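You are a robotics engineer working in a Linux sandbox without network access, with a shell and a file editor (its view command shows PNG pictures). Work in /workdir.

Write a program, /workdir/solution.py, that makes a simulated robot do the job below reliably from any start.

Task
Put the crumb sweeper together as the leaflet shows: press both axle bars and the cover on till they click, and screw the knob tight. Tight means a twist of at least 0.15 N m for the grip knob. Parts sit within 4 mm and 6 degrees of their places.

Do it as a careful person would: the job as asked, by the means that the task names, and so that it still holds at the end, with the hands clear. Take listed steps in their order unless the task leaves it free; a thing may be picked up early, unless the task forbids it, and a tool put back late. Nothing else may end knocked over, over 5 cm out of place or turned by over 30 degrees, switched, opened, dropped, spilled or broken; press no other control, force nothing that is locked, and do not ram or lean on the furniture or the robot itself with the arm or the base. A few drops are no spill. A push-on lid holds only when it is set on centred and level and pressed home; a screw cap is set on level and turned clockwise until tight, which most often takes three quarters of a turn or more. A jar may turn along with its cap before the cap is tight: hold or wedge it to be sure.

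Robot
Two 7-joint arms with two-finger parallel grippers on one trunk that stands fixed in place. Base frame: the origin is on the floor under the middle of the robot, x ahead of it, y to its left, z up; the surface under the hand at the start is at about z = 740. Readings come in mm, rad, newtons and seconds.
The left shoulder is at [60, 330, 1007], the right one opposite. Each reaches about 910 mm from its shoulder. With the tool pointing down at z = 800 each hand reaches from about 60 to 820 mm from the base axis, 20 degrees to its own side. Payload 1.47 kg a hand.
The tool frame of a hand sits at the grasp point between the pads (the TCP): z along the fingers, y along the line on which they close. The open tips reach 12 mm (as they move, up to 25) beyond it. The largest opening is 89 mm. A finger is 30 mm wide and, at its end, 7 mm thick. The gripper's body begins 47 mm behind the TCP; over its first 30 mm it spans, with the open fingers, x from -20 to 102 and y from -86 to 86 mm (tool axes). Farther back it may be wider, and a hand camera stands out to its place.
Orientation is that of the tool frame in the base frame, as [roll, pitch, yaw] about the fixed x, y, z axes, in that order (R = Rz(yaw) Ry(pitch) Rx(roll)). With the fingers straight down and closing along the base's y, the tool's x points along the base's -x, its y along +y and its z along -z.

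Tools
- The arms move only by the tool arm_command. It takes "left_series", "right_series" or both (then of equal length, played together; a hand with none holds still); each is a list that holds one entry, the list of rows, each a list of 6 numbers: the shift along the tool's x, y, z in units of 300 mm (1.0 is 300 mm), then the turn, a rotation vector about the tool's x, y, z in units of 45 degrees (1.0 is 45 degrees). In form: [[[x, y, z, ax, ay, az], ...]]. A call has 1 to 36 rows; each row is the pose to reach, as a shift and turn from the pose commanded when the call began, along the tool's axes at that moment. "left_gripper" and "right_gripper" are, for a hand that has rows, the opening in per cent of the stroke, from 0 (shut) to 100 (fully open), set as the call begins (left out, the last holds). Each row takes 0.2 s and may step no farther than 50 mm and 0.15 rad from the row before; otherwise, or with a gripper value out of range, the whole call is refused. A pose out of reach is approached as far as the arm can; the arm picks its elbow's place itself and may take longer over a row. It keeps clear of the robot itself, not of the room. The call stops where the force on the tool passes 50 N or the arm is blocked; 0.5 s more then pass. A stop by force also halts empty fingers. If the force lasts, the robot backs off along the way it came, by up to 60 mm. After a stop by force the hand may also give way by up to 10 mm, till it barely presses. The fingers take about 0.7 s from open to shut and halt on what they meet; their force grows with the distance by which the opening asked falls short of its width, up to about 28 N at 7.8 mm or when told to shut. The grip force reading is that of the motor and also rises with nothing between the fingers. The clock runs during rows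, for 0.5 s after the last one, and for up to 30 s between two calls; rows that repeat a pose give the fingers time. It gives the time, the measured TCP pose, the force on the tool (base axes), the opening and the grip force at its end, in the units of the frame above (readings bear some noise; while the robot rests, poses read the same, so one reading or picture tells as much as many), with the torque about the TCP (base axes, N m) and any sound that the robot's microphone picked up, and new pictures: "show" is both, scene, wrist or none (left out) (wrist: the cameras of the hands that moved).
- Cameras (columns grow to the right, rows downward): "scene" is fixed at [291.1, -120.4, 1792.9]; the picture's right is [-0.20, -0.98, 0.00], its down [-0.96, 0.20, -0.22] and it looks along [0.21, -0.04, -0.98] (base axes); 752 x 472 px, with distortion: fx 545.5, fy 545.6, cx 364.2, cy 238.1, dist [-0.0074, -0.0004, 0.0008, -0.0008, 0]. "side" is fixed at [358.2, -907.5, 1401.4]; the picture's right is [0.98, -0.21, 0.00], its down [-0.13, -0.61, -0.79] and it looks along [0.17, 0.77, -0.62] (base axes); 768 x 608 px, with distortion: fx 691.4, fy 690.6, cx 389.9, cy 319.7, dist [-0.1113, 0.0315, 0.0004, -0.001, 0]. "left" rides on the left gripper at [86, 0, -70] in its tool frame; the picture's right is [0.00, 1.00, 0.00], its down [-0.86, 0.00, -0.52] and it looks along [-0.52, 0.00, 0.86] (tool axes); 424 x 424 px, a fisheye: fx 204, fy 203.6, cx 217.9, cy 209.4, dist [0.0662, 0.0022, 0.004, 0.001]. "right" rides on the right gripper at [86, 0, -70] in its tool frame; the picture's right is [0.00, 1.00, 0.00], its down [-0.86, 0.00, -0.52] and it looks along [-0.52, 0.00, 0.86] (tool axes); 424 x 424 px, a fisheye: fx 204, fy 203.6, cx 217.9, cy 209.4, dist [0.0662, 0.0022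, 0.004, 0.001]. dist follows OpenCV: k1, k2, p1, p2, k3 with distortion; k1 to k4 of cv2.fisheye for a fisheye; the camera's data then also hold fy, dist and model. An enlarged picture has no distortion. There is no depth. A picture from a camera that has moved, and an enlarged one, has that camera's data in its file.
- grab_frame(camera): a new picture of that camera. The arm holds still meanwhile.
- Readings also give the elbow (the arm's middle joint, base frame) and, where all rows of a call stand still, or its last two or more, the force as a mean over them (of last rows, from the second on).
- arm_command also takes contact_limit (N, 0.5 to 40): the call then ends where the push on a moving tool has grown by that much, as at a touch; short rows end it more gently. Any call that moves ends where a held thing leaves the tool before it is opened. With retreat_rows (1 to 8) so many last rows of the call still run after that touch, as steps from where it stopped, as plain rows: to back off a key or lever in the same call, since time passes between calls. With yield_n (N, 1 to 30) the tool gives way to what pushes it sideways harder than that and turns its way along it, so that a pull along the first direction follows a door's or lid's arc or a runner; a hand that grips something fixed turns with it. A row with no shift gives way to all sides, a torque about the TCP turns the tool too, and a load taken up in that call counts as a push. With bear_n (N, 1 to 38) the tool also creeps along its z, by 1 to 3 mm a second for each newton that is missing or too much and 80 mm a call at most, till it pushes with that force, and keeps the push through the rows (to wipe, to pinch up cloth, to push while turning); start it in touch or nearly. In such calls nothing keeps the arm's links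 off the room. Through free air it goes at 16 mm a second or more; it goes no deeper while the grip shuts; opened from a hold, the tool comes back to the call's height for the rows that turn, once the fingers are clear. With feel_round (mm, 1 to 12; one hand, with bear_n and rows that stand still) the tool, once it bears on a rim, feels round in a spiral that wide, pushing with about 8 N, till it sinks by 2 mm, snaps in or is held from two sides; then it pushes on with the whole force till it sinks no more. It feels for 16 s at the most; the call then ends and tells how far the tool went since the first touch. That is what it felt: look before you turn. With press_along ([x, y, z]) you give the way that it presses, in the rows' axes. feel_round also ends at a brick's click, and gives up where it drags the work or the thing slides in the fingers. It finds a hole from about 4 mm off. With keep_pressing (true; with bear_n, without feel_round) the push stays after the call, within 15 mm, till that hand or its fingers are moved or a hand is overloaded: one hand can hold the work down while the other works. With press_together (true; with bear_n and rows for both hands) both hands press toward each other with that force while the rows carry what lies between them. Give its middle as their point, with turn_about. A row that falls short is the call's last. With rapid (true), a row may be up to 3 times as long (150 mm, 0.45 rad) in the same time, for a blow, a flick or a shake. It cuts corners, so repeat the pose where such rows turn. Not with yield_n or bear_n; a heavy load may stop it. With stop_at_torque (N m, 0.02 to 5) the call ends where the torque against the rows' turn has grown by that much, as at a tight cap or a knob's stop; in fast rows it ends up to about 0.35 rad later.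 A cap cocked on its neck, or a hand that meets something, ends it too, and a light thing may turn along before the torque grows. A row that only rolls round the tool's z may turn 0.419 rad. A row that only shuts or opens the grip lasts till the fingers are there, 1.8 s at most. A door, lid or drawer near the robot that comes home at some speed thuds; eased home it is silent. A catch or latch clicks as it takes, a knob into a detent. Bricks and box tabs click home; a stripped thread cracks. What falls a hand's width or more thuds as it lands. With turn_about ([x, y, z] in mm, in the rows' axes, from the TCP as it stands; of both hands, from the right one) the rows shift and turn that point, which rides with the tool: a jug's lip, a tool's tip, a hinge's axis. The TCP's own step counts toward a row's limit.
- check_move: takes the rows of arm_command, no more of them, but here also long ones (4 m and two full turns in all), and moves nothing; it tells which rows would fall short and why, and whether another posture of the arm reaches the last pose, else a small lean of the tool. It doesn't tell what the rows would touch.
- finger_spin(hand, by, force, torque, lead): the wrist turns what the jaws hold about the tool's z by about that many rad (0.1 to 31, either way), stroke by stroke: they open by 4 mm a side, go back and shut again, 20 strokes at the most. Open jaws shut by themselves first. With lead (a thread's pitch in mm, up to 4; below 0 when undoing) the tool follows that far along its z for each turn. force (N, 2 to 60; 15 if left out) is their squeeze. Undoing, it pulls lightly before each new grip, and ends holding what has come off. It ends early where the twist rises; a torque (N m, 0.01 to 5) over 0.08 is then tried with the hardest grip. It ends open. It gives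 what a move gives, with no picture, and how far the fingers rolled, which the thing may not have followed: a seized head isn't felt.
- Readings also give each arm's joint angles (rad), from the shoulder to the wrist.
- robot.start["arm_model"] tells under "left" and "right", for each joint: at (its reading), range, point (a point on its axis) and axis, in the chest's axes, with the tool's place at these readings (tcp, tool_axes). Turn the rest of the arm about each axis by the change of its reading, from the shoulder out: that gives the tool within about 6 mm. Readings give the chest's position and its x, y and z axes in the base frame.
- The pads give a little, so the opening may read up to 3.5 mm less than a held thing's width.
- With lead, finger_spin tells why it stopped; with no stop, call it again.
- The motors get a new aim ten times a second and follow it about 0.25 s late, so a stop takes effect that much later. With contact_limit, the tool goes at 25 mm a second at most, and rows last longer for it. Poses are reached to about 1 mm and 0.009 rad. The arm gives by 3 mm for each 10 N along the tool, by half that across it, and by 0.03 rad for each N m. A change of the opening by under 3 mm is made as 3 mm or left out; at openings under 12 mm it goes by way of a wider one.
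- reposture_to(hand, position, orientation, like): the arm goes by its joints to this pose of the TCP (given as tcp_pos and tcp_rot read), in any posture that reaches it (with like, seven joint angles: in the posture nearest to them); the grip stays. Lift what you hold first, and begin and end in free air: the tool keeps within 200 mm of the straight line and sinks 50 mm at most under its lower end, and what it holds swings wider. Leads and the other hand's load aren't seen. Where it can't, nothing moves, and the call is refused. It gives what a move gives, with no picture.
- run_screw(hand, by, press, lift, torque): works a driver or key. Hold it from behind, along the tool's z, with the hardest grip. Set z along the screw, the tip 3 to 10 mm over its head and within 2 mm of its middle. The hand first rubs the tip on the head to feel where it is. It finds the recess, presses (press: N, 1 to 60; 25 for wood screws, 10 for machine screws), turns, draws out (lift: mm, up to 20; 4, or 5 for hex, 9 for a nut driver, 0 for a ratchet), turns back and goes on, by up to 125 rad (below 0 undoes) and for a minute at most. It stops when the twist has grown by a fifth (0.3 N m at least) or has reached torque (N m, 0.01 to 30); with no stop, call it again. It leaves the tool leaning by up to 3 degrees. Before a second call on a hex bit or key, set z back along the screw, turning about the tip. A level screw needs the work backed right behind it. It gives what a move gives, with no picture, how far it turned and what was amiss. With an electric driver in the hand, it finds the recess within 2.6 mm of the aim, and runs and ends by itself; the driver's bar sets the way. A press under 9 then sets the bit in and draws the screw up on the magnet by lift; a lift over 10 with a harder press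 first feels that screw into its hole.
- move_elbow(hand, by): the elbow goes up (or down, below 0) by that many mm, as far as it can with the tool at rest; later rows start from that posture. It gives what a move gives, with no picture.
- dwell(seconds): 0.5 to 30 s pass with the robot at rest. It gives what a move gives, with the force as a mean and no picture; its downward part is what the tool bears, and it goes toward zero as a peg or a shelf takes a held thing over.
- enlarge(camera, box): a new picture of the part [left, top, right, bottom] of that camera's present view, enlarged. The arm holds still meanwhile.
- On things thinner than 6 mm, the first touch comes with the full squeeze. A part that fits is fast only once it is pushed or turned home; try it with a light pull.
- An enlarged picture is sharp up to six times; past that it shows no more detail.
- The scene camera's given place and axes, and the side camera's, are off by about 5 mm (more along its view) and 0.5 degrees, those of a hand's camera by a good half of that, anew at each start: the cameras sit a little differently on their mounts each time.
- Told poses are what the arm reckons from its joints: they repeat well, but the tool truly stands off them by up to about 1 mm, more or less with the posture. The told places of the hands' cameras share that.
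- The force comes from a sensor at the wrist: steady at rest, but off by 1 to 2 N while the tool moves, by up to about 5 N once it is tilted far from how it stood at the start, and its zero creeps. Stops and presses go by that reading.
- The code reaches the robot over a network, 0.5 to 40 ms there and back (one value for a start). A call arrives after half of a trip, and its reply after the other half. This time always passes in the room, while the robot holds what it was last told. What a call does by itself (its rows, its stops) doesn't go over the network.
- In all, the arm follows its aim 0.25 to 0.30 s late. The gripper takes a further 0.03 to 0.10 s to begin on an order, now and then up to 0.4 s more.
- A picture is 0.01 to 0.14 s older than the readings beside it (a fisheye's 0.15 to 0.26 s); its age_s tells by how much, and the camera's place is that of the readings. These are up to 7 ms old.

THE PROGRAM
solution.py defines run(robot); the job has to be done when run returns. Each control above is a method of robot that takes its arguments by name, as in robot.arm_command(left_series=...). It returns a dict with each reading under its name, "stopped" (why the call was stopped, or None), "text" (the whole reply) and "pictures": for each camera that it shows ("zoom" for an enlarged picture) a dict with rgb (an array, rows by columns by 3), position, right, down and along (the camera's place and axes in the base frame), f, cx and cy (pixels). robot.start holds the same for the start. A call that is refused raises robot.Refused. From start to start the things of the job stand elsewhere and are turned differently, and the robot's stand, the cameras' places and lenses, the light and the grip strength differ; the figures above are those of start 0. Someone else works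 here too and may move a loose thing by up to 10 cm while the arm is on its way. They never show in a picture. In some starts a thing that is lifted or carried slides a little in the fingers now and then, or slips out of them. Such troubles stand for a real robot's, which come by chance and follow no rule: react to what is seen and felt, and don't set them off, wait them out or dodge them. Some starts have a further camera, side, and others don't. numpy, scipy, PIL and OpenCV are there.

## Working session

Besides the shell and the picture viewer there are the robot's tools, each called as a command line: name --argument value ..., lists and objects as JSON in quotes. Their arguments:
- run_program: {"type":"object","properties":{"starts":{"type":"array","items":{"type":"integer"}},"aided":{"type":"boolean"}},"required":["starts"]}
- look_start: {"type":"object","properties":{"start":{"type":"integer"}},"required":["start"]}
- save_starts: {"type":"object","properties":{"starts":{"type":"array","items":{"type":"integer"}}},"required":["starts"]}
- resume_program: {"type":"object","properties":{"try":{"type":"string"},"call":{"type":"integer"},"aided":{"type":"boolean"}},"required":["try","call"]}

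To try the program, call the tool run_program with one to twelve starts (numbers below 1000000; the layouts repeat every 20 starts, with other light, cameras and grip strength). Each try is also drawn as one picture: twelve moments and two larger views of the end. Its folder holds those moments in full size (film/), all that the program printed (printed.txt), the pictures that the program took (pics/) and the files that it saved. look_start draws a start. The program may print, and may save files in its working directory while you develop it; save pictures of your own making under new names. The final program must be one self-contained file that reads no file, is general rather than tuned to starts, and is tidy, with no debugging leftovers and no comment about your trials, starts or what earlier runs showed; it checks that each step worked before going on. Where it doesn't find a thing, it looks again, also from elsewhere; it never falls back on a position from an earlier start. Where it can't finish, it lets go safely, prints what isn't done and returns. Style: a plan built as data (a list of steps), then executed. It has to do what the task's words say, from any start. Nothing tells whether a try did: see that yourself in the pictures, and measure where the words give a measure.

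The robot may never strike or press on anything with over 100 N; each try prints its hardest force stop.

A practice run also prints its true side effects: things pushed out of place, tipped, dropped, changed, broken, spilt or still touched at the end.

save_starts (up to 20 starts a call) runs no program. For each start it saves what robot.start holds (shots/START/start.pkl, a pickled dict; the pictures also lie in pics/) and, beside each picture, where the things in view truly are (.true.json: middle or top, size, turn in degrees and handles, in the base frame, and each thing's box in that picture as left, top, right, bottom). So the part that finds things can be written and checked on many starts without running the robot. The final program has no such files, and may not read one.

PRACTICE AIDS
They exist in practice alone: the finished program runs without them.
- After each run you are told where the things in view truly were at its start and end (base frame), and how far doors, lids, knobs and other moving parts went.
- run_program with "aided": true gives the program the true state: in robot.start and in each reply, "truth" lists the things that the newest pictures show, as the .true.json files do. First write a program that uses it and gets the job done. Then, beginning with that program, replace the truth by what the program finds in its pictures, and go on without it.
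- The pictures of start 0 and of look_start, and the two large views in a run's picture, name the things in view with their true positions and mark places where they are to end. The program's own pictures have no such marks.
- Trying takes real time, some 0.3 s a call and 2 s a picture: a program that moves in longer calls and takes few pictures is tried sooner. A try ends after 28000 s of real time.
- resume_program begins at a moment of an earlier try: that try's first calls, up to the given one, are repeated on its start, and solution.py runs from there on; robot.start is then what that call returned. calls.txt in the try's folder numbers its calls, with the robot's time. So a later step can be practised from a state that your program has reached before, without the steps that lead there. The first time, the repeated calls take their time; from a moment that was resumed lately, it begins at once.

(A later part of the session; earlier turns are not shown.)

```bash
cd /workdir && cat src/a_head.py src/b_solid.py src/c_parts.py
```

```text
"""Assembles the crumb sweeper as its leaflet shows.

Every part is known by a small solid model. Parts are found by colour in a plan view of the table
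and then measured by fitting the model's edges to a hand camera's picture. A held part and the
place it goes to are measured in the same picture, and each part is set down by touch.
Lengths are in mm, forces in N, angles in rad.
"""
import contextlib
import functools
import itertools
import math
import operator
from collections import namedtuple

import cv2
import numpy as np
from scipy.spatial.transform import Rotation

TABLE_Z = 740.0
EX, EY, EZ = np.eye(3)
SIDES = (1, -1)
QUARTER = math.pi / 2


# ---------------------------------------------------------------- poses (4 x 4 matrices)

def pose(position=(0, 0, 0), turn=(0, 0, 0)):
    T = np.eye(4)
    T[:3, :3] = Rotation.from_rotvec(np.array(turn, float)).as_matrix()
    T[:3, 3] = position
    return T


def flat(x, y, z, yaw=0.0):
    return pose((x, y, z), (0, 0, yaw))


FINGERS_DOWN = pose(turn=(math.pi, 0, 0))


def inverse(T):
    return np.linalg.inv(T)


def carry(T, points):
    return points @ T[:3, :3].T + T[:3, 3]


def raised(T, height):
    return pose((0, 0, height)) @ T


def levelled(T):
    return flat(*T[:3, 3], yaw_of(T))


def turn_of(T):
    return Rotation.from_matrix(T[:3, :3]).as_rotvec()


def yaw_of(T):
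    return math.atan2(T[1, 0], T[0, 0])


def wrap(angle, period=2 * math.pi):
    return (angle + period / 2) % period - period / 2


def norm(v):
    return float(np.linalg.norm(v))


def unit(v):
    return v / np.maximum(np.linalg.norm(v, axis=-1, keepdims=True), 1e-9)


# ---------------------------------------------------------------- solid models

# Rough colour of each surface; only the sense of the contrast between two of them is used.
PAINT = {"table": (115, 115, 100), "grey": (72, 80, 90), "black": (28, 29, 32),
         "white": (175, 185, 188), "steel": (140, 148, 155), "yellow": (140, 120, 25),
         "green": (45, 110, 70), "blue": (35, 72, 125), "navy": (18, 40, 75),
         "red": (145, 40, 42), "bristle": (50, 47, 36), "unknown": (0, 0, 0)}
PAINTS = list(PAINT)
COLOUR_AXES = np.array([[1 / 3, 1 / 3, 1 / 3], [1, -1, 0], [-0.5, -0.5, 1]], np.float32)
TINTS = np.array(list(PAINT.values()), np.float32) @ COLOUR_AXES.T
TABLE, UNKNOWN = PAINTS.index("table"), PAINTS.index("unknown")


class Solid:
    """A convex body spanned between rings of equally many corners."""

    def __init__(self, paint, rings):
        rings = np.array(rings, float)
        m, n = rings.shape[:2]
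        self.rings = rings
        self.paint = PAINTS.index(paint)
        self.corners = rings.reshape(-1, 3)
        a, b = rings[:-1], np.roll(rings[1:], -1, 1)
        sides = np.cross(b - a, rings[1:] - np.roll(rings[:-1], -1, 1)).reshape(-1, 3)
        caps = [np.cross(r - r[0], np.roll(r, -1, 0) - r[0]).sum(0) for r in rings[[0, -1]]]
        self.normals = unit(np.vstack([sides, caps]))
        on_face = np.vstack([a.reshape(-1, 3), rings[0, 0], rings[-1, 0]])
        outward = np.sign((self.normals * (on_face - self.corners.mean(0))).sum(1))
        self.normals *= outward[:, None]
        self.offsets = (self.normals * on_face).sum(1)
        edges = []
        for i in range(m):
            for j in range(n):
                below = (i - 1) * n + j if i else (m - 1) * n
                above = i * n + j if i < m - 1 else (m - 1) * n + 1
                edges.append((i * n + j, i * n + (j + 1) % n, below, above))
                if i < m - 1:
                    edges.append((i * n + j, (i + 1) * n + j, i * n + j, i * n + (j - 1) % n))
        self.edges = np.array(edges)
        faces = self.normals[self.edges[:, 2:]]
        self.sharp = (faces[:, 0] * faces[:, 1]).sum(1) < 0.8
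        self.centre = (self.corners.min(0) + self.corners.max(0)) / 2
        self.radius = np.linalg.norm(self.corners - self.centre, axis=1).max()

    def moved(self, T):
        return Solid(PAINTS[self.paint], carry(T, self.rings))


def box(paint, xs, ys, zs):
    outline = [(xs[0], ys[0]), (xs[1], ys[0]), (xs[1], ys[1]), (xs[0], ys[1])]
    return Solid(paint, [[(x, y, z) for x, y in outline] for z in zs])


def turned(paint, profile, axis=2, at=(0, 0, 0), sides=28):
    """A body of revolution; the profile lists (place along the axis, radius)."""
    angles = np.arange(sides) * 2 * math.pi / sides
    rings = [np.c_[r * np.cos(angles), r * np.sin(angles), np.full(sides, h)] for h, r in profile]
    return Solid(paint, np.roll(rings, axis - 2, 2) + at)


def rounded(paint, levels):
    """A block with round upright corners; levels list (z, half length, half width, radius)."""
    rings = []
    for z, x, y, r in levels:
        rings.append([(sx * (x - r) + r * math.cos(a), sy * (y - r) + r * math.sin(a), z)
                      for k, (sx, sy) in enumerate([(1, 1), (-1, 1), (-1, -1), (1, -1)])
                      for a in (k + np.arange(4) / 3) * math.pi / 2])
    return Solid(paint, rings)


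def first_hits(bodies, eye, rays):
    """Distance, paint and surface normal of what each ray meets; bodies are (solids, pose)."""
    reach = np.full(len(rays), np.inf)
    paint = np.full(len(rays), TABLE)
    normal = np.tile(EZ, (len(rays), 1))
    for solids, T in bodies:
        start, along = carry(inverse(T), eye), rays @ T[:3, :3]
        for solid in solids:
            to_centre = solid.centre - start
            near = np.flatnonzero(to_centre @ to_centre - (along @ to_centre) ** 2 < solid.radius ** 2)
            if not near.size:
                continue
            slope = along[near] @ solid.normals.T
            slope[slope == 0] = 1e-12
            crossing = (solid.offsets - solid.normals @ start) / slope
            entries = np.where(slope < 0, crossing, -np.inf)
            face, entry = entries.argmax(1), entries.max(1)
            leave = np.where(slope > 0, crossing, np.inf).min(1)
            hit = (entry < leave) & (entry > 0) & (entry < reach[near])
            reach[near[hit]] = entry[hit]
            paint[near[hit]] = solid.paint
            normal[near[hit]] = solid.normals[face[hit]] @ T[:3, :3].T
    return reach, paint, normal


def heights(bodies, points):
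    """The height of whatever lies topmost at each of these places."""
    eye = points.mean(0) + 1e4 * EZ
    return np.maximum(eye[2] - first_hits(bodies, eye, unit(points - eye))[0], TABLE_Z)


def edge_samples(solids, eye, spacing):
    """Points and directions along the creases and outlines that face the eye (model axes)."""
    points, tangents = [], []
    for solid in solids:
        facing = (solid.normals @ eye > solid.offsets)[solid.edges[:, 2:]]
        shown = (facing[:, 0] != facing[:, 1]) | (facing[:, 0] & solid.sharp)
        a, b = solid.corners[solid.edges[shown, 0]], solid.corners[solid.edges[shown, 1]]
        lengths = np.linalg.norm(b - a, axis=1)
        counts = np.diff(np.round(np.r_[0, np.cumsum(lengths)] / spacing)).astype(int)
        which = np.repeat(np.arange(len(a)), counts)
        share = (np.arange(len(which)) - (np.cumsum(counts) - counts)[which] + 0.5) / counts[which]
        points.append(a[which] + share[:, None] * (b - a)[which])
        tangents.append(unit(b - a)[which])
    return np.vstack(points), np.vstack(tangents)



# ---------------------------------------------------------------- the parts (x is the long axis)

def slab(paint, outline, ys):
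    return Solid(paint, [[(x, y, z) for x, z in outline] for y in ys])


def chassis_solids():
    notches = [(-77, 2.85, 6.6), (-19, 2.85, 9.8), (0, 4.35, 11), (19, 2.85, 9.8), (77, 2.85, 6.6)]
    stops = [-96] + [x + k * half for x, half, _ in notches for k in (-1, 1)] + [96]
    solids = []
    for s in SIDES:
        rail = (s * 36, s * 46)
        for a, b in zip(stops[::2], stops[1::2]):
            solids.append(slab("grey", [(a, 0), (b, 0), (b, 18), (b - 2, 20), (a + 2, 20), (a, 18)], rail))
        solids += [box("grey", (x - half, x + half), rail, (0, floor)) for x, half, floor in notches]
        solids += [turned("grey", [(20, 2), (26.2, 2), (27, 1.4)], at=(t * 49, s * 41, 0), sides=10) for t in SIDES]
        solids += [box("grey", (s * a, s * b), (-36, 36), (0, top))
                   for a, b, top in [(32, 34, 8), (34, 62, 3), (62, 64, 8), (92, 96, 8.3)]]
    return solids


def spindle_solids(body, radius, end, end_from, end_radius, bevel):
    solids = [turned(body, [(-end_from, radius), (end_from, radius)], 0)]
    for s in SIDES:
        rim = [(end_from, -bevel), (end_from + bevel, 0), (34.9 - bevel, 0), (34.9, -bevel)]
        solids.append(turned(end, [(s * x, end_radius + r) for x, r in rim], 0))
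        solids.append(turned("steel", [(s * 34.9, 2.5), (s * 44.4, 2.5), (s * 45, 1.9)], 0, sides=12))
    return solids


def finger_solids(opening, paint="black"):
    """The two fingers in the tool's axes; what lies farther back only hides things."""
    def blade(half, end, r):
        arc = [(half - r + r * math.cos(a), end - r + r * math.sin(a)) for a in np.arange(4) * math.pi / 6]
        return [(half, end - 40)] + arc + [(-x, z) for x, z in arc[::-1]] + [(-half, end - 40)]

    tip, y = tip_reach(opening), opening / 2
    solids = []
    for s in SIDES:
        solids += [slab(paint, blade(14.6, tip - 1.5, 3.2), (s * y, s * (y + 2))),
                   slab(paint, blade(15.6, tip, 4.1), (s * (y + 2), s * (y + 6.9))),
                   box(paint, (-7.7, 7.7), (s * (y + 6.9), s * (y + 13.85)), (tip - 45, tip - 11.8)),
                   box("unknown", (-22, 22), (s * (y - 1), s * (y + 45)), (-70, tip - 38))]
    return solids + [box("unknown", (-30, 35), (-90, 90), (-200, -47))]


def tip_reach(opening):
    """How far the finger tips stand beyond the TCP."""
    return float(np.interp(opening, [0, 16, 30, 40, 50, 70, 80, 89], [25, 25.2, 24.9, 24, 22.7, 18.7, 15.6, 12.3]))


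class Kind:
    """A kind of part. It is gripped across `width` with the finger tips at the pose `tips`;
    `rest` is its origin's height over the table, `period` the turn after which it looks the same.
    A part that has rolled over about its long axis is a kind of its own."""

    def __init__(self, name, solids, width=0, tips=None, rest=0.0, period=math.pi, roll=0.0):
        self.name, self.solids, self.width, self.tips = name, solids, width, tips
        self.rest, self.period, self.roll = rest, period, roll
        corners = np.vstack([solid.corners for solid in solids])
        self.low, self.high = corners.min(0), corners.max(0)
        self.middle = (self.low + self.high) / 2

    def rolled(self, angle, period=2 * math.pi):
        """The same part lying on the table after a roll that takes its top toward -y."""
        turn = pose(turn=(angle, 0, 0))
        askew = Kind(self.name, [solid.moved(turn) for solid in self.solids])
        half, shift = askew.high - askew.middle, pose(-askew.middle)
        return Kind(self.name, [solid.moved(shift) for solid in askew.solids], 2 * half[1], flat(0, 0, -2),
                    half[2], period, angle)

    def turns(self):
        return [flat(0, 0, 0, yaw) for yaw in np.arange(0, 6.2, self.period or QUARTER / 2)]

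    def grip(self):
        """The part's pose in the tool's axes when it is held as meant."""
        return inverse(self.tips @ FINGERS_DOWN @ flat(0, 0, -tip_reach(self.width)))

    def gap(self, T, points):
        """Distance of these points from the part's outline on the table."""
        local = np.abs(carry(inverse(levelled(T)), points)[..., :2])
        return np.linalg.norm(np.maximum(local - self.high[:2], 0), axis=-1)

    def outline(self, T):
        steps = np.linspace(-1, 1, 7)
        return carry(T, np.array([(x, y, 0) for x in steps for y in steps]) * self.high)


CHASSIS = Kind("chassis", chassis_solids())
AXLE = Kind("wheel axle", spindle_solids("white", 5, "black", 27, 9, 1), 10, flat(0, 0, -4.5), rest=9)
ROLLER = Kind("brush roller", spindle_solids("bristle", 11.5, "yellow", 31.7, 11.9, 0.65), 23.5, flat(0, 0, -4.5),
              rest=12)
COMB = Kind("comb", [box("green", (-34.9, 34.9), (-4, 4), (0, 22.8)), box("green", (-31, 31), (-4.6, 4.6), (1.5, 14.5))]
            + [box("green", (s * 34.9, s * 44.7), (-4, 4), (5.3, 13.4)) for s in SIDES], 8, flat(0, 0, 15))
PAN = Kind("crumb pan", [rounded("blue", [(0, 33.2, 12.1, 2.5), (1.2, 34.3, 13.25, 3.7), (23.5, 35, 13.5, 3.7),
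                                          (24, 34.6, 13, 3.2)]),
                         rounded("navy", [(23, 33.2, 11.75, 2), (24.05, 33.2, 11.75, 2)])], 27, flat(0, 0, 16.5))
BAR = Kind("axle bar", [box("white", (-93, 93), (-5, 5), (0, 10))]
           + [turned("black", [(9, 2.6), (10.05, 2.6)], at=(s * 49, 0, 0), sides=12) for s in SIDES],
           10, flat(-21, 0, 4))
COVER = Kind("cover", [box("red", (-99.4, 99.4), (-49.35, 49.35), (0, 17.4)),
                       turned("red", [(17.4, 16.1), (31.5, 16.1), (32.5, 15.1)]),
                       turned("steel", [(32.5, 4), (43.2, 4), (44, 3.2)], sides=14)], 33, flat(0, 0, 20, QUARTER))
KNOB = Kind("grip knob", [turned("black", [(0, 14.1), (10, 14.1)]),
                          turned("black", [(10, 13), (18.6, 20.3), (23, 21.9), (31.2, 21.9), (32.7, 19.4), (35, 10)])],
            43.5, flat(0, 0, 17), period=0)
ROLLED_OVER = {COMB: [COMB.rolled(QUARTER)], PAN: [PAN.rolled(QUARTER), PAN.rolled(math.pi)],
               BAR: [BAR.rolled(QUARTER, math.pi)], KNOB: [KNOB.rolled(angle) for angle in (1.65, 1.25, math.pi)]}
```

```bash
cd /workdir && cat src/d_view.py src/e_find.py
```

```text
# ---------------------------------------------------------------- pictures and model fitting

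Edges = namedtuple("Edges", "points across contrast")
Fit = namedtuple("Fit", "pose support count points targets across weights")


def shaded(paint, normal):
    return TINTS[paint] * (0.6 + 0.4 * np.clip(normal[:, 2:], 0, 1))


class View:
    """One picture with its camera, which stands where it is told to unless `camera` is given."""

    def __init__(self, picture, camera=None, hides=()):
        self.rgb = np.asarray(picture["rgb"])
        if camera is None:
            axes = np.array([picture["right"], picture["down"], picture["along"]], float).T
            camera = pose(picture["position"], Rotation.from_matrix(axes).as_rotvec())
        self.pose = camera
        self.focal = np.array([picture["f"], picture.get("fy", picture["f"])], float)
        self.middle = np.array([picture["cx"], picture["cy"]], float)
        self.model, self.dist = picture.get("model"), picture.get("dist")
        self.hides = list(hides)
        self.size = np.array(self.rgb.shape[1::-1])
        self.tints = cv2.GaussianBlur(self.rgb.astype(np.float32), (0, 0), 0.6) @ COLOUR_AXES.T

    @property
    def eye(self):
        return self.pose[:3, 3]

    def project(self, points, camera=None):
        x, y, z = np.moveaxis(carry(inverse(self.pose if camera is None else camera), points), -1, 0)
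        if self.model == "fisheye":
            r = np.hypot(x, y) + 1e-9
            angle = np.arctan2(r, z)
            gain = angle * np.polyval([*self.dist[::-1], 1], angle ** 2) / r
            x, y = x * gain, y * gain
        else:
            x, y = x / np.maximum(z, 1), y / np.maximum(z, 1)
            if self.model == "radial":
                k1, k2, p1, p2, k3 = self.dist
                r2 = np.minimum(x * x + y * y, 1.5)
                gain = np.polyval([k3, k2, k1, 1], r2)
                x, y = (x * gain + 2 * p1 * x * y + p2 * (r2 + 2 * x * x),
                        y * gain + 2 * p2 * x * y + p1 * (r2 + 2 * y * y))
        return np.stack([x, y], -1) * self.focal + self.middle

    def shows(self, pixels, margin=4):
        inside = ((pixels > margin) & (pixels < self.size - 1 - margin)).all(-1)
        if self.model == "fisheye":
            inside &= np.linalg.norm(pixels - self.middle, axis=-1) < 1.1 * self.focal[0]
        return inside

    def sample(self, pixels, image=None):
        """The picture's values at an (n, m, 2) array of pixel places."""
        image = self.tints if image is None else image
        return cv2.remap(image, pixels.astype(np.float32), None, cv2.INTER_LINEAR,
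                         borderMode=cv2.BORDER_REPLICATE)

    def mm_per_pixel(self, point):
        step = self.project(np.array([point, point + self.pose[:3, 0]]))
        return 1 / norm(step[1] - step[0])

    def edges(self, solids, T, others=()):
        """The model's edges that this picture should show, with the contrast expected of each."""
        scale = self.mm_per_pixel(T[:3, 3])
        local, tangents = edge_samples(solids, carry(inverse(T), self.eye), max(1.0, 2.5 * scale))
        points, tangents = carry(T, local), tangents @ T[:3, :3].T
        pixels = self.project(points)
        rays = unit(points - self.eye)
        aside = unit(np.cross(tangents, rays))
        bodies = [(solids, T), *others, *self.hides]
        distance = np.linalg.norm(points - self.eye, axis=1)
        keep = self.shows(pixels) & (first_hits(bodies, self.eye, rays)[0] > distance - 0.3)
        keep &= np.linalg.norm(np.cross(tangents, rays), axis=1) > 0.25
        hues, tints = [], []
        for gap in (2.2, 0.7, -0.7, -2.2):
            _, paint, normal = first_hits(bodies, self.eye, unit(points + gap * scale * aside - self.eye))
            keep &= paint != UNKNOWN
            hues.append(TINTS[paint, 1:])
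            tints.append(shaded(paint, normal))
        contrast = tints[1] - tints[2]
        before, own, after = np.linalg.norm(np.diff(tints, axis=0), axis=2)
        keep &= (own > 20) & (np.maximum(before, after) < np.maximum(25, 0.55 * own))
        contrast[np.linalg.norm(hues[1] - hues[2], axis=1) > 35, 0] *= 0.25
        along = unit(self.project(points + 0.2 * tangents) - pixels)
        across = along[:, ::-1] * (1, -1)
        across *= np.sign((across * (self.project(points + 0.2 * aside) - pixels)).sum(1))[:, None]
        return Edges(local[keep], across[keep], unit(contrast[keep]))

    def edge_strength(self, edges, T, steps, adapt):
        """Contrast in the expected sense at each edge point, so many pixels across the edge;
        with `adapt`, the colours found beside the edge correct that sense."""
        pixels = self.project(carry(T, edges.points))
        places = pixels[:, None] + np.r_[steps[0] - 0.5, steps, steps[-1] + 0.5][:, None] * edges.across[:, None]
        along = edges.across[:, None, ::-1] * (1, -1)
        profile = sum(self.sample(places + k * along) for k in (-1, 0, 1)) / 3
        sense = edges.contrast
        if adapt:
            seen = unit((profile[:, -3] - profile[:, 2]) * (1, 0.4, 0.4))
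            sense = np.where((unit(profile[:, -3] - profile[:, 2]) * sense).sum(1, keepdims=True) > 0.2, seen, sense)
        return pixels, ((profile[:, 2:] - profile[:, :-2]) * sense[:, None]).sum(2)

    def likeness(self, kind, T, others):
        """How well the picture's light and dark go with those of a part at T, from -1 to 1."""
        points = carry(T, np.random.default_rng(0).uniform(kind.low, kind.high, (3000, 3)))
        rays, pixels = unit(points - self.eye), self.project(points)
        reach, paint, normal = first_hits([(kind.solids, T)], self.eye, rays)
        shown = self.shows(pixels) & (reach < first_hits([*others, *self.hides], self.eye, rays)[0])
        both = np.array([shaded(paint, normal)[shown, 0], self.sample(pixels[None])[0, shown, 0]])
        both -= both.sum(1, keepdims=True) / max(shown.sum(), 1)
        return float(unit(both[0]) @ unit(both[1]))


def search(view, solids, T, span, others=()):
    """The pose within `span` (shifts and turns in the model's axes) whose edges match best."""
    edges = view.edges(solids, T, others)
    if len(edges.points) < 12:
        return T
    pick = np.linspace(0, len(edges.points) - 1, min(len(edges.points), 220)).astype(int)
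    points, across, contrast = (a[pick] for a in edges)
    scale = view.mm_per_pixel(T[:3, 3])
    lever = np.sqrt([(points[:, [1, 2]] ** 2).sum(1).max(), (points[:, [0, 2]] ** 2).sum(1).max(),
                     (points[:, :2] ** 2).sum(1).max()])
    span = np.array(span, float)
    travel = span * np.r_[1, 1, 1, lever]
    step = max(1.2 * scale, 0.5)
    while np.prod(2 * np.ceil(travel / step) + 1) > 5000:
        step *= 1.15
    blur = max(0.6 * step / scale, 0.7)
    image = cv2.GaussianBlur(view.tints, (0, 0), blur)
    grid = np.stack(np.meshgrid(*[np.linspace(-s, s, 2 * int(n) + 1) for s, n in
                                  zip(span, np.ceil(travel / step))]), -1).reshape(-1, 6)
    turns = Rotation.from_rotvec(grid[:, 3:]).as_matrix()
    pixels = view.project(carry(T, points @ turns.transpose(0, 2, 1) + grid[:, None, :3]))
    rise = view.sample(pixels + blur * across, image) - view.sample(pixels - blur * across, image)
    best = grid[np.tanh((rise * contrast).sum(2) / 20).sum(1).argmax()]
    T = T @ pose(best[:3], best[3:])
    if step > max(2 * scale, 0.8):
        return search(view, solids, T, np.minimum(span, 1.3 * step / np.r_[1, 1, 1, lever]), others)
    return T


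def refine(view, solids, T, sigma, others=(), prior=None):
    """Least-squares fit of the model's edges; `sigma` tells how well the prior pose is known."""
    prior = T if prior is None else prior
    sigma = np.maximum(sigma, 1e-5)
    for radius in (3.5, 2.5, 2.0):
        edges = view.edges(solids, T, others)
        if len(edges.points) < 12:
            return Fit(T, 0.0, 0, None, None, None, None)
        steps = np.arange(-radius - 0.5, radius + 0.6, 0.5)
        pixels, strength = view.edge_strength(edges, T, steps, adapt=radius < 2.5)
        inner = strength[:, 1:-1]
        peaks = (inner >= strength[:, :-2]) & (inner > strength[:, 2:]) & (inner > 2.0)
        k = (peaks * inner * np.exp(-0.5 * (steps[1:-1] / radius) ** 2)).argmax(1)
        rows = np.arange(len(k))
        before, peak, after = (strength[rows, k + i] for i in range(3))
        shift = steps[k + 1] + 0.25 * (before - after) / np.minimum(before - 2 * peak + after, -1e-6)
        found = peaks[rows, k]
        targets = pixels + (found * shift)[:, None] * edges.across
        trust = found * np.clip(peak / 8, 0, 1)

        def misses(U):
            return ((view.project(carry(U, edges.points)) - targets) * edges.across).sum(1)

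        for _ in range(4):
            miss = misses(T)
            nudges = np.diag([1e-2] * 3 + [1e-4] * 3)
            slopes = np.stack([(misses(T @ pose(d[:3], d[3:])) - miss) / d.max() for d in nudges], 1)
            weights = trust / (1 + (miss / (0.3 * radius)) ** 2)
            off = inverse(prior) @ T
            normal = slopes.T * weights @ slopes + np.diag(sigma ** -2)
            step = -np.linalg.solve(normal, slopes.T @ (weights * miss) + np.r_[off[:3, 3], turn_of(off)] / sigma ** 2)
            T = T @ pose(step[:3], step[3:])
    support = float((found & (np.abs(misses(T)) < 1.0)).mean())
    return Fit(T, support, len(k), edges.points, targets, edges.across, weights)



# ---------------------------------------------------------------- finding things by colour

PLAN_STEP = 2.0
PLAN_POINTS = np.stack(np.meshgrid(np.arange(150, 960, PLAN_STEP), np.arange(-680, 520, PLAN_STEP),
                                   [TABLE_Z + 10]), -1)[:, :, 0]
WORK_AREA = (np.abs(PLAN_POINTS[..., :2] - (500, -40)) < (240, 420)).all(-1)
# Bounds of log brightness, log(red / green) and log(blue / green), each against the table's.
SHADES = {"table": [((-0.6, -0.06, -0.08), (0.3, 0.06, 0.045))],
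          "white": [((0.12, -0.1, 0.03), (2, 0.05, 0.2))],
          "dark": [((-4, -0.2, 0.06), (-0.1, 0.06, 0.28)), ((-4, -0.2, -0.12), (-0.5, 0.1, 0.28))],
          "yellow": [((-4, 0.0, -3), (1, 0.3, -0.15))],
          "green": [((-4, -3, -0.6), (1, -0.18, -0.05))],
          "blue": [((-4, -3, 0.25), (1, -0.15, 3))],
          "red": [((-4, 0.3, -0.2), (1, 3, 0.4))]}
SHADE_OF = np.array([{"grey": "dark", "black": "dark", "navy": "blue", "bristle": "yellow"}.get(p, p) for p in PAINTS])
LEVEL = np.array([5, 5, 0.1, 0.001, 0.001, 0.1])


class PlanView:
    """A picture spread out on the table and sorted into shades."""

    def __init__(self, view):
        self.view = view
        pixels = view.project(PLAN_POINTS)
        rays = unit(PLAN_POINTS - view.eye)
        seen = view.shows(pixels) & (rays[..., 2] < -0.5)
        seen[seen] = np.isinf(first_hits(view.hides, view.eye, rays[seen])[0])
        self.seen = seen
        blur = max(0.5, 0.4 * PLAN_STEP / view.mm_per_pixel(np.median(PLAN_POINTS[seen], 0)))
        rgb = view.sample(pixels, cv2.GaussianBlur(view.rgb.astype(np.float32), (0, 0), blur)) + 6
        colour = np.log(np.dstack([rgb.mean(2), rgb[..., 0] / rgb[..., 1], rgb[..., 2] / rgb[..., 1]]))
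        lit = seen & (colour[..., 0] > 3.7)
        bins = np.arange(-0.25, 0.15, 0.01)
        counts = np.histogram2d(*colour[lit & WORK_AREA, 1:].T, [bins, bins])[0]
        hue = bins[np.array(np.unravel_index(cv2.GaussianBlur(counts, (0, 0), 1.5).argmax(), counts.shape))] + 0.005
        bare = lit & (np.abs(colour[..., 1:] - hue).max(2) < 0.04)
        sums = cv2.blur(np.dstack([colour[..., 0] * bare, bare]), (75, 75))
        usual = np.median(colour[bare, 0]) if bare.any() else 4.6
        colour[..., 0] -= (sums[..., 0] + 0.02 * usual) / (sums[..., 1] + 0.02)
        colour[..., 1:] -= hue
        self.maps = {shade: (seen & np.any([cv2.inRange(colour, *b) for b in bounds], 0)).astype(np.float32)
                     for shade, bounds in SHADES.items()}

    def candidates(self, kind, allowed):
        """Poses at which the shades lie as they do on the part and on the table around it."""
        best, angle = np.zeros((2, *allowed.shape), np.float32)
        for yaw in np.arange(0, kind.period or 0.01, min(0.2, 8 / kind.high[0])):
            cover = [np.maximum(cv2.filter2D(self.maps[shade], -1, mask / mask.sum(), borderType=cv2.BORDER_CONSTANT), 0)
                     for shade, mask in stencils(kind, yaw).items()]
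            score = np.prod(cover, 0) ** (2 / len(cover)) * allowed
            angle[score > best] = yaw
            best = np.maximum(best, score)
        for _ in range(4):
            spot = np.unravel_index(best.argmax(), best.shape)
            if best[spot] < 0.25:
                return
            T = flat(*PLAN_POINTS[spot][:2], TABLE_Z + kind.rest, angle[spot])
            yield T, best[spot]
            best[kind.gap(T, PLAN_POINTS) < 12] = 0

    def find(self, kind, allowed):
        """Poses of such parts, the surest first."""
        found = []
        for T, score in self.candidates(kind, allowed):
            T = search(self.view, kind.solids, T, (14, 14, 0, 0, 0, 0.2 if kind.period else 0))
            fit = refine(self.view, kind.solids, T, LEVEL)
            if fit.support > 0.5 and score * fit.support > 0.25:
                found.append((score * fit.support, fit.pose))
        return [T for _, T in sorted(found, key=lambda f: -f[0])]

    def agreement(self, solids, T, others):
        """How well the shades bear out a body at T: the share of its least matching shade."""
        near = np.linalg.norm(PLAN_POINTS - T[:3, 3], axis=-1) < 160
        eye, rays = self.view.eye, unit(PLAN_POINTS[near] - self.view.eye)
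        reach, paint, _ = first_hits([(solids, T)], eye, rays)
        shown = (reach < first_hits([*others, *self.view.hides], eye, rays)[0]) & self.seen[near]
        areas = {shade: shown & (SHADE_OF[paint] == shade) for shade in SHADES}
        return min((self.maps[shade][near][area].mean() for shade, area in areas.items()
                    if area.sum() > 0.2 * shown.sum()), default=0.0)

    def patches(self, kind, bodies, margin):
        """Patches of the part's colour that lie `margin` clear of that colour on the known bodies;
        each as a pose along it."""
        shade, known = SHADE_OF[kind.solids[0].paint], np.zeros(self.seen.shape, np.uint8)
        eye = self.view.eye
        known[self.seen] = SHADE_OF[first_hits(bodies, eye, unit(PLAN_POINTS[self.seen] - eye))[1]] == shade
        clear = cv2.distanceTransform(1 - known, cv2.DIST_L2, 3) > margin / PLAN_STEP
        odd = self.maps[shade].astype(np.uint8) * clear
        odd = cv2.morphologyEx(cv2.morphologyEx(odd, cv2.MORPH_CLOSE, np.ones((3, 3))), cv2.MORPH_OPEN, np.ones((3, 3)))
        count, labels, stats, _ = cv2.connectedComponentsWithStats(odd)
        usual = stencils(kind, 0.0)[shade].sum()
        for label in sorted(range(1, count), key=lambda label: -stats[label, cv2.CC_STAT_AREA]):
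            if 0.25 < stats[label, cv2.CC_STAT_AREA] / usual < 5 and WORK_AREA[labels == label].any():
                cells = PLAN_POINTS[labels == label]
                along = np.linalg.eigh(np.cov(cells[:, :2].T))[1][:, 1]
                yield flat(*cells.mean(0), math.atan2(along[1], along[0]))

    def leaflet(self):
        """Outline of the standing leaflet as it covers the plan."""
        return broad_patch(self.maps["white"] * (PLAN_POINTS[..., 0] >= 560))

    def table(self):
        return broad_patch(self.maps["table"])


def broad_patch(mask):
    """The convex outline of the largest broad patch in a plan view's mask, or None."""
    def rims(image):
        return cv2.findContours(image, cv2.RETR_EXTERNAL, cv2.CHAIN_APPROX_SIMPLE)[0]

    mask = cv2.morphologyEx(mask.astype(np.uint8), cv2.MORPH_CLOSE, np.ones((3, 3)))
    filled = cv2.drawContours(np.zeros_like(mask), rims(mask), -1, 1, -1)
    rim = max(rims(cv2.morphologyEx(filled, cv2.MORPH_OPEN, np.ones((13, 13)))), key=cv2.contourArea, default=None)
    if rim is None or cv2.contourArea(rim) * PLAN_STEP ** 2 < 12000:
        return None
    columns, rows = cv2.convexHull(rim)[:, 0].T
    return PLAN_POINTS[rows, columns, :2].astype(np.float32)


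@functools.lru_cache(maxsize=None)
def stencils(kind, yaw):
    """Where each shade shows when the part is seen from straight above, and a rim of table round it."""
    half = math.ceil((norm(kind.high[:2]) + 14) / PLAN_STEP)
    line = np.arange(-half, half + 1) * PLAN_STEP
    points = np.stack(np.meshgrid(line, line, [0]), -1).reshape(-1, 3)
    eye = 1e4 * EZ
    paint = first_hits([(kind.solids, flat(0, 0, 0, yaw))], eye, unit(points - eye))[1].reshape(len(line), -1)
    shade = SHADE_OF[paint]
    away = cv2.distanceTransform((paint == TABLE).astype(np.uint8), cv2.DIST_L2, 3) * PLAN_STEP
    masks = {name: shade == name for name in SHADES if (shade == name).sum() > 0.1 * (paint != TABLE).sum()}
    masks["table"] = (away > 5) & (away < 13)
    return {name: mask.astype(np.float32) for name, mask in masks.items()}
```

```bash
cd /workdir && cat src/f_hand.py src/g_bench.py
```

```text
# ---------------------------------------------------------------- one arm and its hand

STROKE = 89.0
GIVE = 0.55  # how far the commanded pose lies beyond the real one, per newton of push
SHOULDERS = {"left": np.array([60.0, 330.0, 1007.0]), "right": np.array([60.0, -330.0, 1007.0])}
PARKED = {"left": flat(380, 520, 1000, 1.05) @ FINGERS_DOWN, "right": flat(380, -520, 1000, -1.05) @ FINGERS_DOWN}
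CAMERA_MOUNT = pose((86, 0, -70), (0, -0.5437, 0)) @ pose(turn=(0, 0, QUARTER))


class Setback(Exception):
    """This attempt at a step went wrong; the step can be begun again."""


class Undone(Setback):
    """What the step before had done no longer holds."""


def between(A, B, step=45.0, turn=0.14):
    """Evenly spaced poses on the straight way from A to B, B included."""
    shift, spin = B[:3, 3] - A[:3, 3], turn_of(inverse(A) @ B)
    n = max(1, math.ceil(norm(shift) / step), math.ceil(norm(spin) / turn))
    return [pose(shift * i / n) @ A @ pose(turn=spin * i / n) for i in range(1, n + 1)]


def bearing(side, T):
    offset = T[:3, 3] - 247 * T[:3, 2] - SHOULDERS[side]
    return math.atan2(offset[1], offset[0])


def wrist_turn(side, T):
    """The hand's turn from pointing its camera away from the shoulder; it cannot pass half a turn."""
    return wrap(yaw_of(T) - bearing(side, T))


def spare_reach(side, T):
    """How much farther the arm could stretch at this pose."""
    offset = T[:3, 3] - 247 * T[:3, 2] - SHOULDERS[side]
    along = offset @ T[:3, 2]
    return 649 - math.hypot(along, norm(offset - along * T[:3, 2]) - 76)


class Hand:
    def __init__(self, robot, side):
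        self.robot, self.side = robot, side
        self.mount, self.mount_support = CAMERA_MOUNT, 0.0
        self.table_z = TABLE_Z
        self.held, self.easy_joints = None, None
        self.read(robot.start)
        self.aim = self.pose

    def read(self, reply):
        self.pose = np.eye(4)
        self.pose[:3, :3] = Rotation.from_euler("xyz", reply[self.side + "_tcp_rot"]).as_matrix()
        self.pose[:3, 3] = reply[self.side + "_tcp_pos"]
        self.force = np.array(reply[self.side + "_contact_force"], float)
        self.torque = np.array(reply[self.side + "_torque"], float)
        self.opening = reply[self.side + "_opening"]
        self.joints = np.array(reply[self.side + "_joint angles"], float)
        self.elbow = np.array(reply[self.side + "_elbow"], float)
        self.heard = str(reply.get("heard"))
        return reply

    def play(self, poses, opening=None, **options):
        """Go through these poses; returns why the arm stopped early, or None."""
        for first in range(0, len(poses), 36):
            batch = poses[first:first + 36]
            steps = [inverse(self.aim) @ T for T in batch]
            rows = [[*map(float, T[:3, 3] / 300), *map(float, turn_of(T) / (math.pi / 4))] for T in steps]
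            arguments = {self.side + "_series": [rows], **options}
            if opening is not None:
                arguments[self.side + "_gripper"] = float(np.clip(100 * opening / STROKE, 0, 100))
            stopped = self.read(self.robot.arm_command(**arguments))["stopped"]
            off = inverse(batch[-1]) @ self.pose
            if stopped or norm(off[:3, 3]) > 2 or norm(turn_of(off)) > 0.03:
                self.aim = self.pose
            else:
                self.aim = batch[-1] @ pose(0.1 * off[:3, 3], 0.1 * turn_of(off))
            if stopped:
                return stopped
        return None

    def go(self, T, opening=None, step=45.0, rest=2, **options):
        return self.play(between(self.aim, T, step) + [T] * rest, opening, **options)

    def grip(self, opening):
        self.play([self.aim] * 2, opening)

    def settle(self, T):
        """Go to T as nearly as the arm can; it moves in whole millimetres."""
        self.go(T, step=10)
        miss = (T[:3, 3] - self.pose[:3, 3]) * (1, 1, 0)
        if np.abs(miss).max() > 0.7:
            self.go(pose(np.round(miss) * (np.abs(miss) > 0.7)) @ self.aim)

    def lower(self, depth, limit=4.0, step=2.5):
        """Go straight down until something is touched; tells whether it was."""
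        start = self.aim
        stopped = self.go(raised(start, -depth), step=step, rest=1, contact_limit=limit)
        self.aim = raised(start, self.aim[2, 3] - start[2, 3])
        return bool(stopped)

    def bear(self, force, rows=5):
        """Push along the fingers; returns the point near their tips at which the push is met."""
        start, before, twist = self.aim, self.force, self.torque
        self.play([start] * rows, bear_n=force)
        self.aim = raised(start, self.pose[2, 3] - start[2, 3] - GIVE * max(self.force[2], 0))
        push, tips = self.force - before, carry(self.pose, 28 * EZ)
        moment = 1000 * (self.torque - twist) - np.cross(tips - self.pose[:3, 3], push)
        return tips + np.cross(EZ, moment) / max(push[2], 1.0)

    def roll(self, angle, pace, **options):
        """Turn about the fingers' own axis; clockwise from above is positive."""
        start, turns = self.aim, np.linspace(0, angle, int(abs(angle) / pace) + 2)[1:]
        stopped = self.play([start @ flat(0, 0, 0, turn) for turn in turns], **options)
        if "bear_n" in options and not stopped:
            self.aim = raised(start @ flat(0, 0, 0, angle), self.pose[2, 3] - start[2, 3] - GIVE * self.force[2])
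        return stopped

    def rise(self, height, way=EZ):
        """Go up by so much from where the hand really is, also out of a push."""
        goal = pose(height * way) @ raised(self.aim, self.pose[2, 3] - self.aim[2, 3])
        if "left the tool" in str(self.go(goal, step=15, rest=1)):
            self.go(goal, step=15, rest=1)

    def route(self, T, height, step):
        """Up to `height`, across with the wrist turning the way that it can, and down to T."""
        A, B = (raised(U, max(0, height - U[2, 3])) for U in (self.aim, T))
        actual = self.joints[6] * (1 if self.side == "left" else -1)
        spin = wrist_turn(self.side, B) + bearing(self.side, B) - bearing(self.side, A)
        spin -= actual + wrap(wrist_turn(self.side, A) - actual)
        level = pose(turn=(0, 0, -spin)) @ B
        level[:3, 3] = B[:3, 3]
        n = max(len(between(A, level, step)), math.ceil((abs(spin) + norm(turn_of(inverse(A) @ level))) / 0.14))
        across = []
        for i in range(1, n + 1):
            U = pose(turn=(0, 0, spin * i / n)) @ A @ pose(turn=turn_of(inverse(A) @ level) * i / n)
            U[:3, 3] = A[:3, 3] + (B[:3, 3] - A[:3, 3]) * i / n
            across.append(U)
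        return between(self.aim, A, step) + across + between(B, T, step) + [T] * 2

    def is_at(self, T):
        off = inverse(T) @ self.pose
        return norm(off[:3, 3]) < 10 and norm(turn_of(off)) < 0.1

    def travel(self, T, height, opening=None):
        """Go to T by way of `height`; tells whether the hand got there."""
        return not self.play(self.route(T, height, 22 if self.held else 45), opening) and self.is_at(T)

    def park(self):
        """Go out of the way; an arm that has wound itself up goes back to its first parked posture."""
        T = PARKED[self.side]
        there = self.is_at(T) or self.travel(T, 920)
        if there and self.easy_joints is None:
            self.easy_joints = self.joints
        if not there or np.abs(self.joints - self.easy_joints).max() > 0.8:
            self.rise(max(0, 950 - self.pose[2, 3]))
            like = {} if self.easy_joints is None else {"like": self.easy_joints.tolist()}
            self.read(self.robot.reposture_to(hand=self.side, position=T[:3, 3].tolist(), **like,
                                              orientation=Rotation.from_matrix(T[:3, :3]).as_euler("xyz").tolist()))
            self.aim = self.pose
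        if not self.is_at(T):
            raise Setback(f"the {self.side} arm does not get out of the way")

    def look(self, calibrate=False):
        """A picture of the hand's camera; the empty fingers in it can tell how the camera is mounted."""
        picture = self.robot.grab_frame(camera=self.side)["pictures"][self.side]
        if calibrate and self.mount_support < 0.9:
            view, fingers = View(picture, self.pose @ CAMERA_MOUNT), finger_solids(self.opening)
            rough = search(view, fingers, self.pose, (10, 8, 10, 0, 0, 0))
            fit = refine(view, fingers, rough, np.array([5, 5, 5, 0.003, 0.003, 0.003]), prior=self.pose)
            if fit.support > self.mount_support:
                self.mount, self.mount_support = inverse(fit.pose) @ view.pose, fit.support
        return View(picture, self.pose @ self.mount, [(finger_solids(self.opening, "unknown"), self.pose)])

    def bulk(self):
        """Rough bodies of the arm, for what it hides from other cameras."""
        wrist = carry(self.pose, -247 * EZ)
        bodies = [([box("unknown", (-50, 125), (-90, 90), (-300, 25))], self.pose)]
        for a, b in ((wrist, self.elbow), (self.elbow, SHOULDERS[self.side])):
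            swing = Rotation.align_vectors([unit(b - a)], [EZ])[0].as_rotvec()
            bodies.append(([turned("unknown", [(-60, 85), (norm(b - a) + 60, 85)], sides=8)], pose(a, swing)))
        return bodies


# ---------------------------------------------------------------- what is known of the table

Thing = namedtuple("Thing", "kind pose")
Held = namedtuple("Held", "kind grip width origin")

LOOKOUTS = [("left", 430, 220), ("right", 430, -360), ("right", 430, -80), ("left", 570, 180), ("right", 570, -300)]
TRAVEL_HEIGHT = TABLE_Z + 125
HAND_CORNERS = np.array([(x, s * y, z) for s in SIDES for x, y, z in
                         [(16, 30, 25), (-16, 30, 25), (20, 73, -47), (-20, 73, -47), (112, 28, -50),
                          (120, 28, -95), (55, 60, -150), (-55, 60, -150)]], float)
LEAFLET_LEAN = 0.55
EDGE_MARGIN = 40


def headroom(T):
    """How far the hand, all but its fingers, stays over the table at this pose."""
    return carry(T, HAND_CORNERS[HAND_CORNERS[:, 2] < 0])[:, 2].min() - TABLE_Z


class Bench:
    """The two hands, the loose parts and the sweeper as far as it is built."""

    def __init__(self, robot, parts):
        self.robot = robot
        self.hands = [Hand(robot, side) for side in SHOULDERS]
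        self.active = None
        self.parts = parts
        self.loose, self.fitted = [], []
        self.chassis, self.sweeper = None, CHASSIS
        self.table, self.leaflet = None, None
        self.overturned = None

    def use(self, hand):
        """Only one arm is over the table at a time."""
        for other in self.hands:
            if other is not hand:
                other.park()
        self.active = hand

    def build(self, fitted):
        self.fitted = fitted
        solids = [solid.moved(seat) for kind, seat in fitted for solid in kind.solids]
        self.sweeper = Kind("sweeper", CHASSIS.solids + solids)

    def forget(self, thing):
        self.loose = [other for other in self.loose if other is not thing]

    def things(self):
        return self.loose + ([] if self.chassis is None else [Thing(self.sweeper, self.chassis)])

    def bodies_near(self, T, but=None):
        return [(thing.kind.solids, thing.pose) for thing in self.things()
                if thing is not but and thing.kind.gap(thing.pose, T[:3, 3]) < 150]

    def clearance(self, points, but=None):
        gaps = [thing.kind.gap(thing.pose, points).min() for thing in self.things() if thing is not but]
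        return min(gaps, default=1e3)

    def overhang(self, points):
        """By how much these points come too near to the table's edge."""
        if self.table is None:
            return 0
        return max(0, EDGE_MARGIN - min(cv2.pointPolygonTest(self.table, (x, y), True) for x, y, _ in points))

    def leaflet_gap(self, points):
        if self.leaflet is None:
            return 1e3
        return min(LEAFLET_LEAN * (z - TABLE_Z) - cv2.pointPolygonTest(self.leaflet, (x, y), True)
                   for x, y, z in points)

    def strain(self, hand, T):
        """How awkward a pose is for this hand; infinite where it cannot be taken."""
        spare = min(spare_reach(hand.side, U) for U in (T, raised(T, 50)))
        turn, gap = abs(wrist_turn(hand.side, T)), self.leaflet_gap(carry(T, HAND_CORNERS))
        if spare < 5 or turn > 2.5 or gap < 8:
            return math.inf
        return max(0, 70 - spare) + 8 * turn ** 2 + 2 * max(0, 40 - gap)

    def free_spot(self, kind, cost):
        """A bare place with room for the fingers round the part; `cost` rates a pose there."""
        best, best_cost = None, math.inf
        for x, y, yaw in itertools.product(range(340, 641, 20), range(-300, 301, 20), np.arange(8) * QUARTER / 2):
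            T = flat(x, y, TABLE_Z + kind.rest, yaw)
            outline = kind.outline(T)
            room, overhang = self.clearance(outline), self.overhang(outline)
            crowding = 6 * max(0, 50 - room) + 0.1 * math.hypot(x - 450, y) + 10 * overhang
            total = crowding + cost(T) if room > 12 and overhang < 20 and crowding < best_cost else math.inf
            if total < best_cost:
                best, best_cost = T, total
        if best is None:
            raise Setback(f"there is no room to put the {kind.name} down")
        return best

    def open_table(self):
        """The places of the plan at which a part that is not yet known may lie."""
        allowed = np.ones(PLAN_POINTS.shape[:2], np.uint8)
        if self.leaflet is not None:
            cv2.fillConvexPoly(allowed, ((self.leaflet - PLAN_POINTS[0, 0, :2]) / PLAN_STEP).astype(np.int32), 0)
        for thing in self.things():
            allowed[thing.kind.gap(thing.pose, PLAN_POINTS) == 0] = 0
        return allowed

    def missing(self, kind):
        if kind is CHASSIS:
            return self.chassis is None
        known = self.loose + self.fitted + [hand.held for hand in self.hands if hand.held]
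        return self.parts.count(kind) - sum(thing.kind.name == kind.name for thing in known)

    def spot(self, plan, kinds):
        """Take note of the missing parts of these kinds that a plan view shows."""
        for kind in kinds:
            if kind is CHASSIS and self.chassis is None:
                self.chassis = next(iter(plan.find(self.sweeper, self.open_table())), None)
            elif self.missing(kind) > 0:
                self.loose += [Thing(kind, T) for T in plan.find(kind, self.open_table())[:self.missing(kind)]]

    def overviews(self):
        """Plan views of the table, one after another: from the fixed cameras, then from the hands'."""
        self.use(None)
        arms = [body for hand in self.hands for body in hand.bulk()]
        pictures = [self.robot.grab_frame(camera=camera)["pictures"][camera]
                    for camera in ("scene", "side") if camera in self.robot.start["pictures"]]
        for picture in pictures:
            plan = PlanView(View(picture, hides=arms))
            if self.table is None:
                self.table = plan.table()
            if self.leaflet is None:
                self.leaflet = plan.leaflet()
            yield plan
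        for side, x, y in LOOKOUTS:
            hand = next(hand for hand in self.hands if hand.side == side)
            self.use(hand)
            hand.travel(flat(x, y, 960, math.copysign(QUARTER, SHOULDERS[side][1])) @ FINGERS_DOWN, 960, 40)
            yield PlanView(hand.look(calibrate=True))

    def survey(self, needed):
        """Find everything afresh, and look on from elsewhere while a needed part is missing."""
        self.loose, self.chassis = [], None
        for plan in self.overviews():
            self.spot(plan, [CHASSIS, COVER, BAR, PAN, ROLLER, AXLE, COMB, KNOB])
            if not any(map(self.missing, needed)):
                return
```

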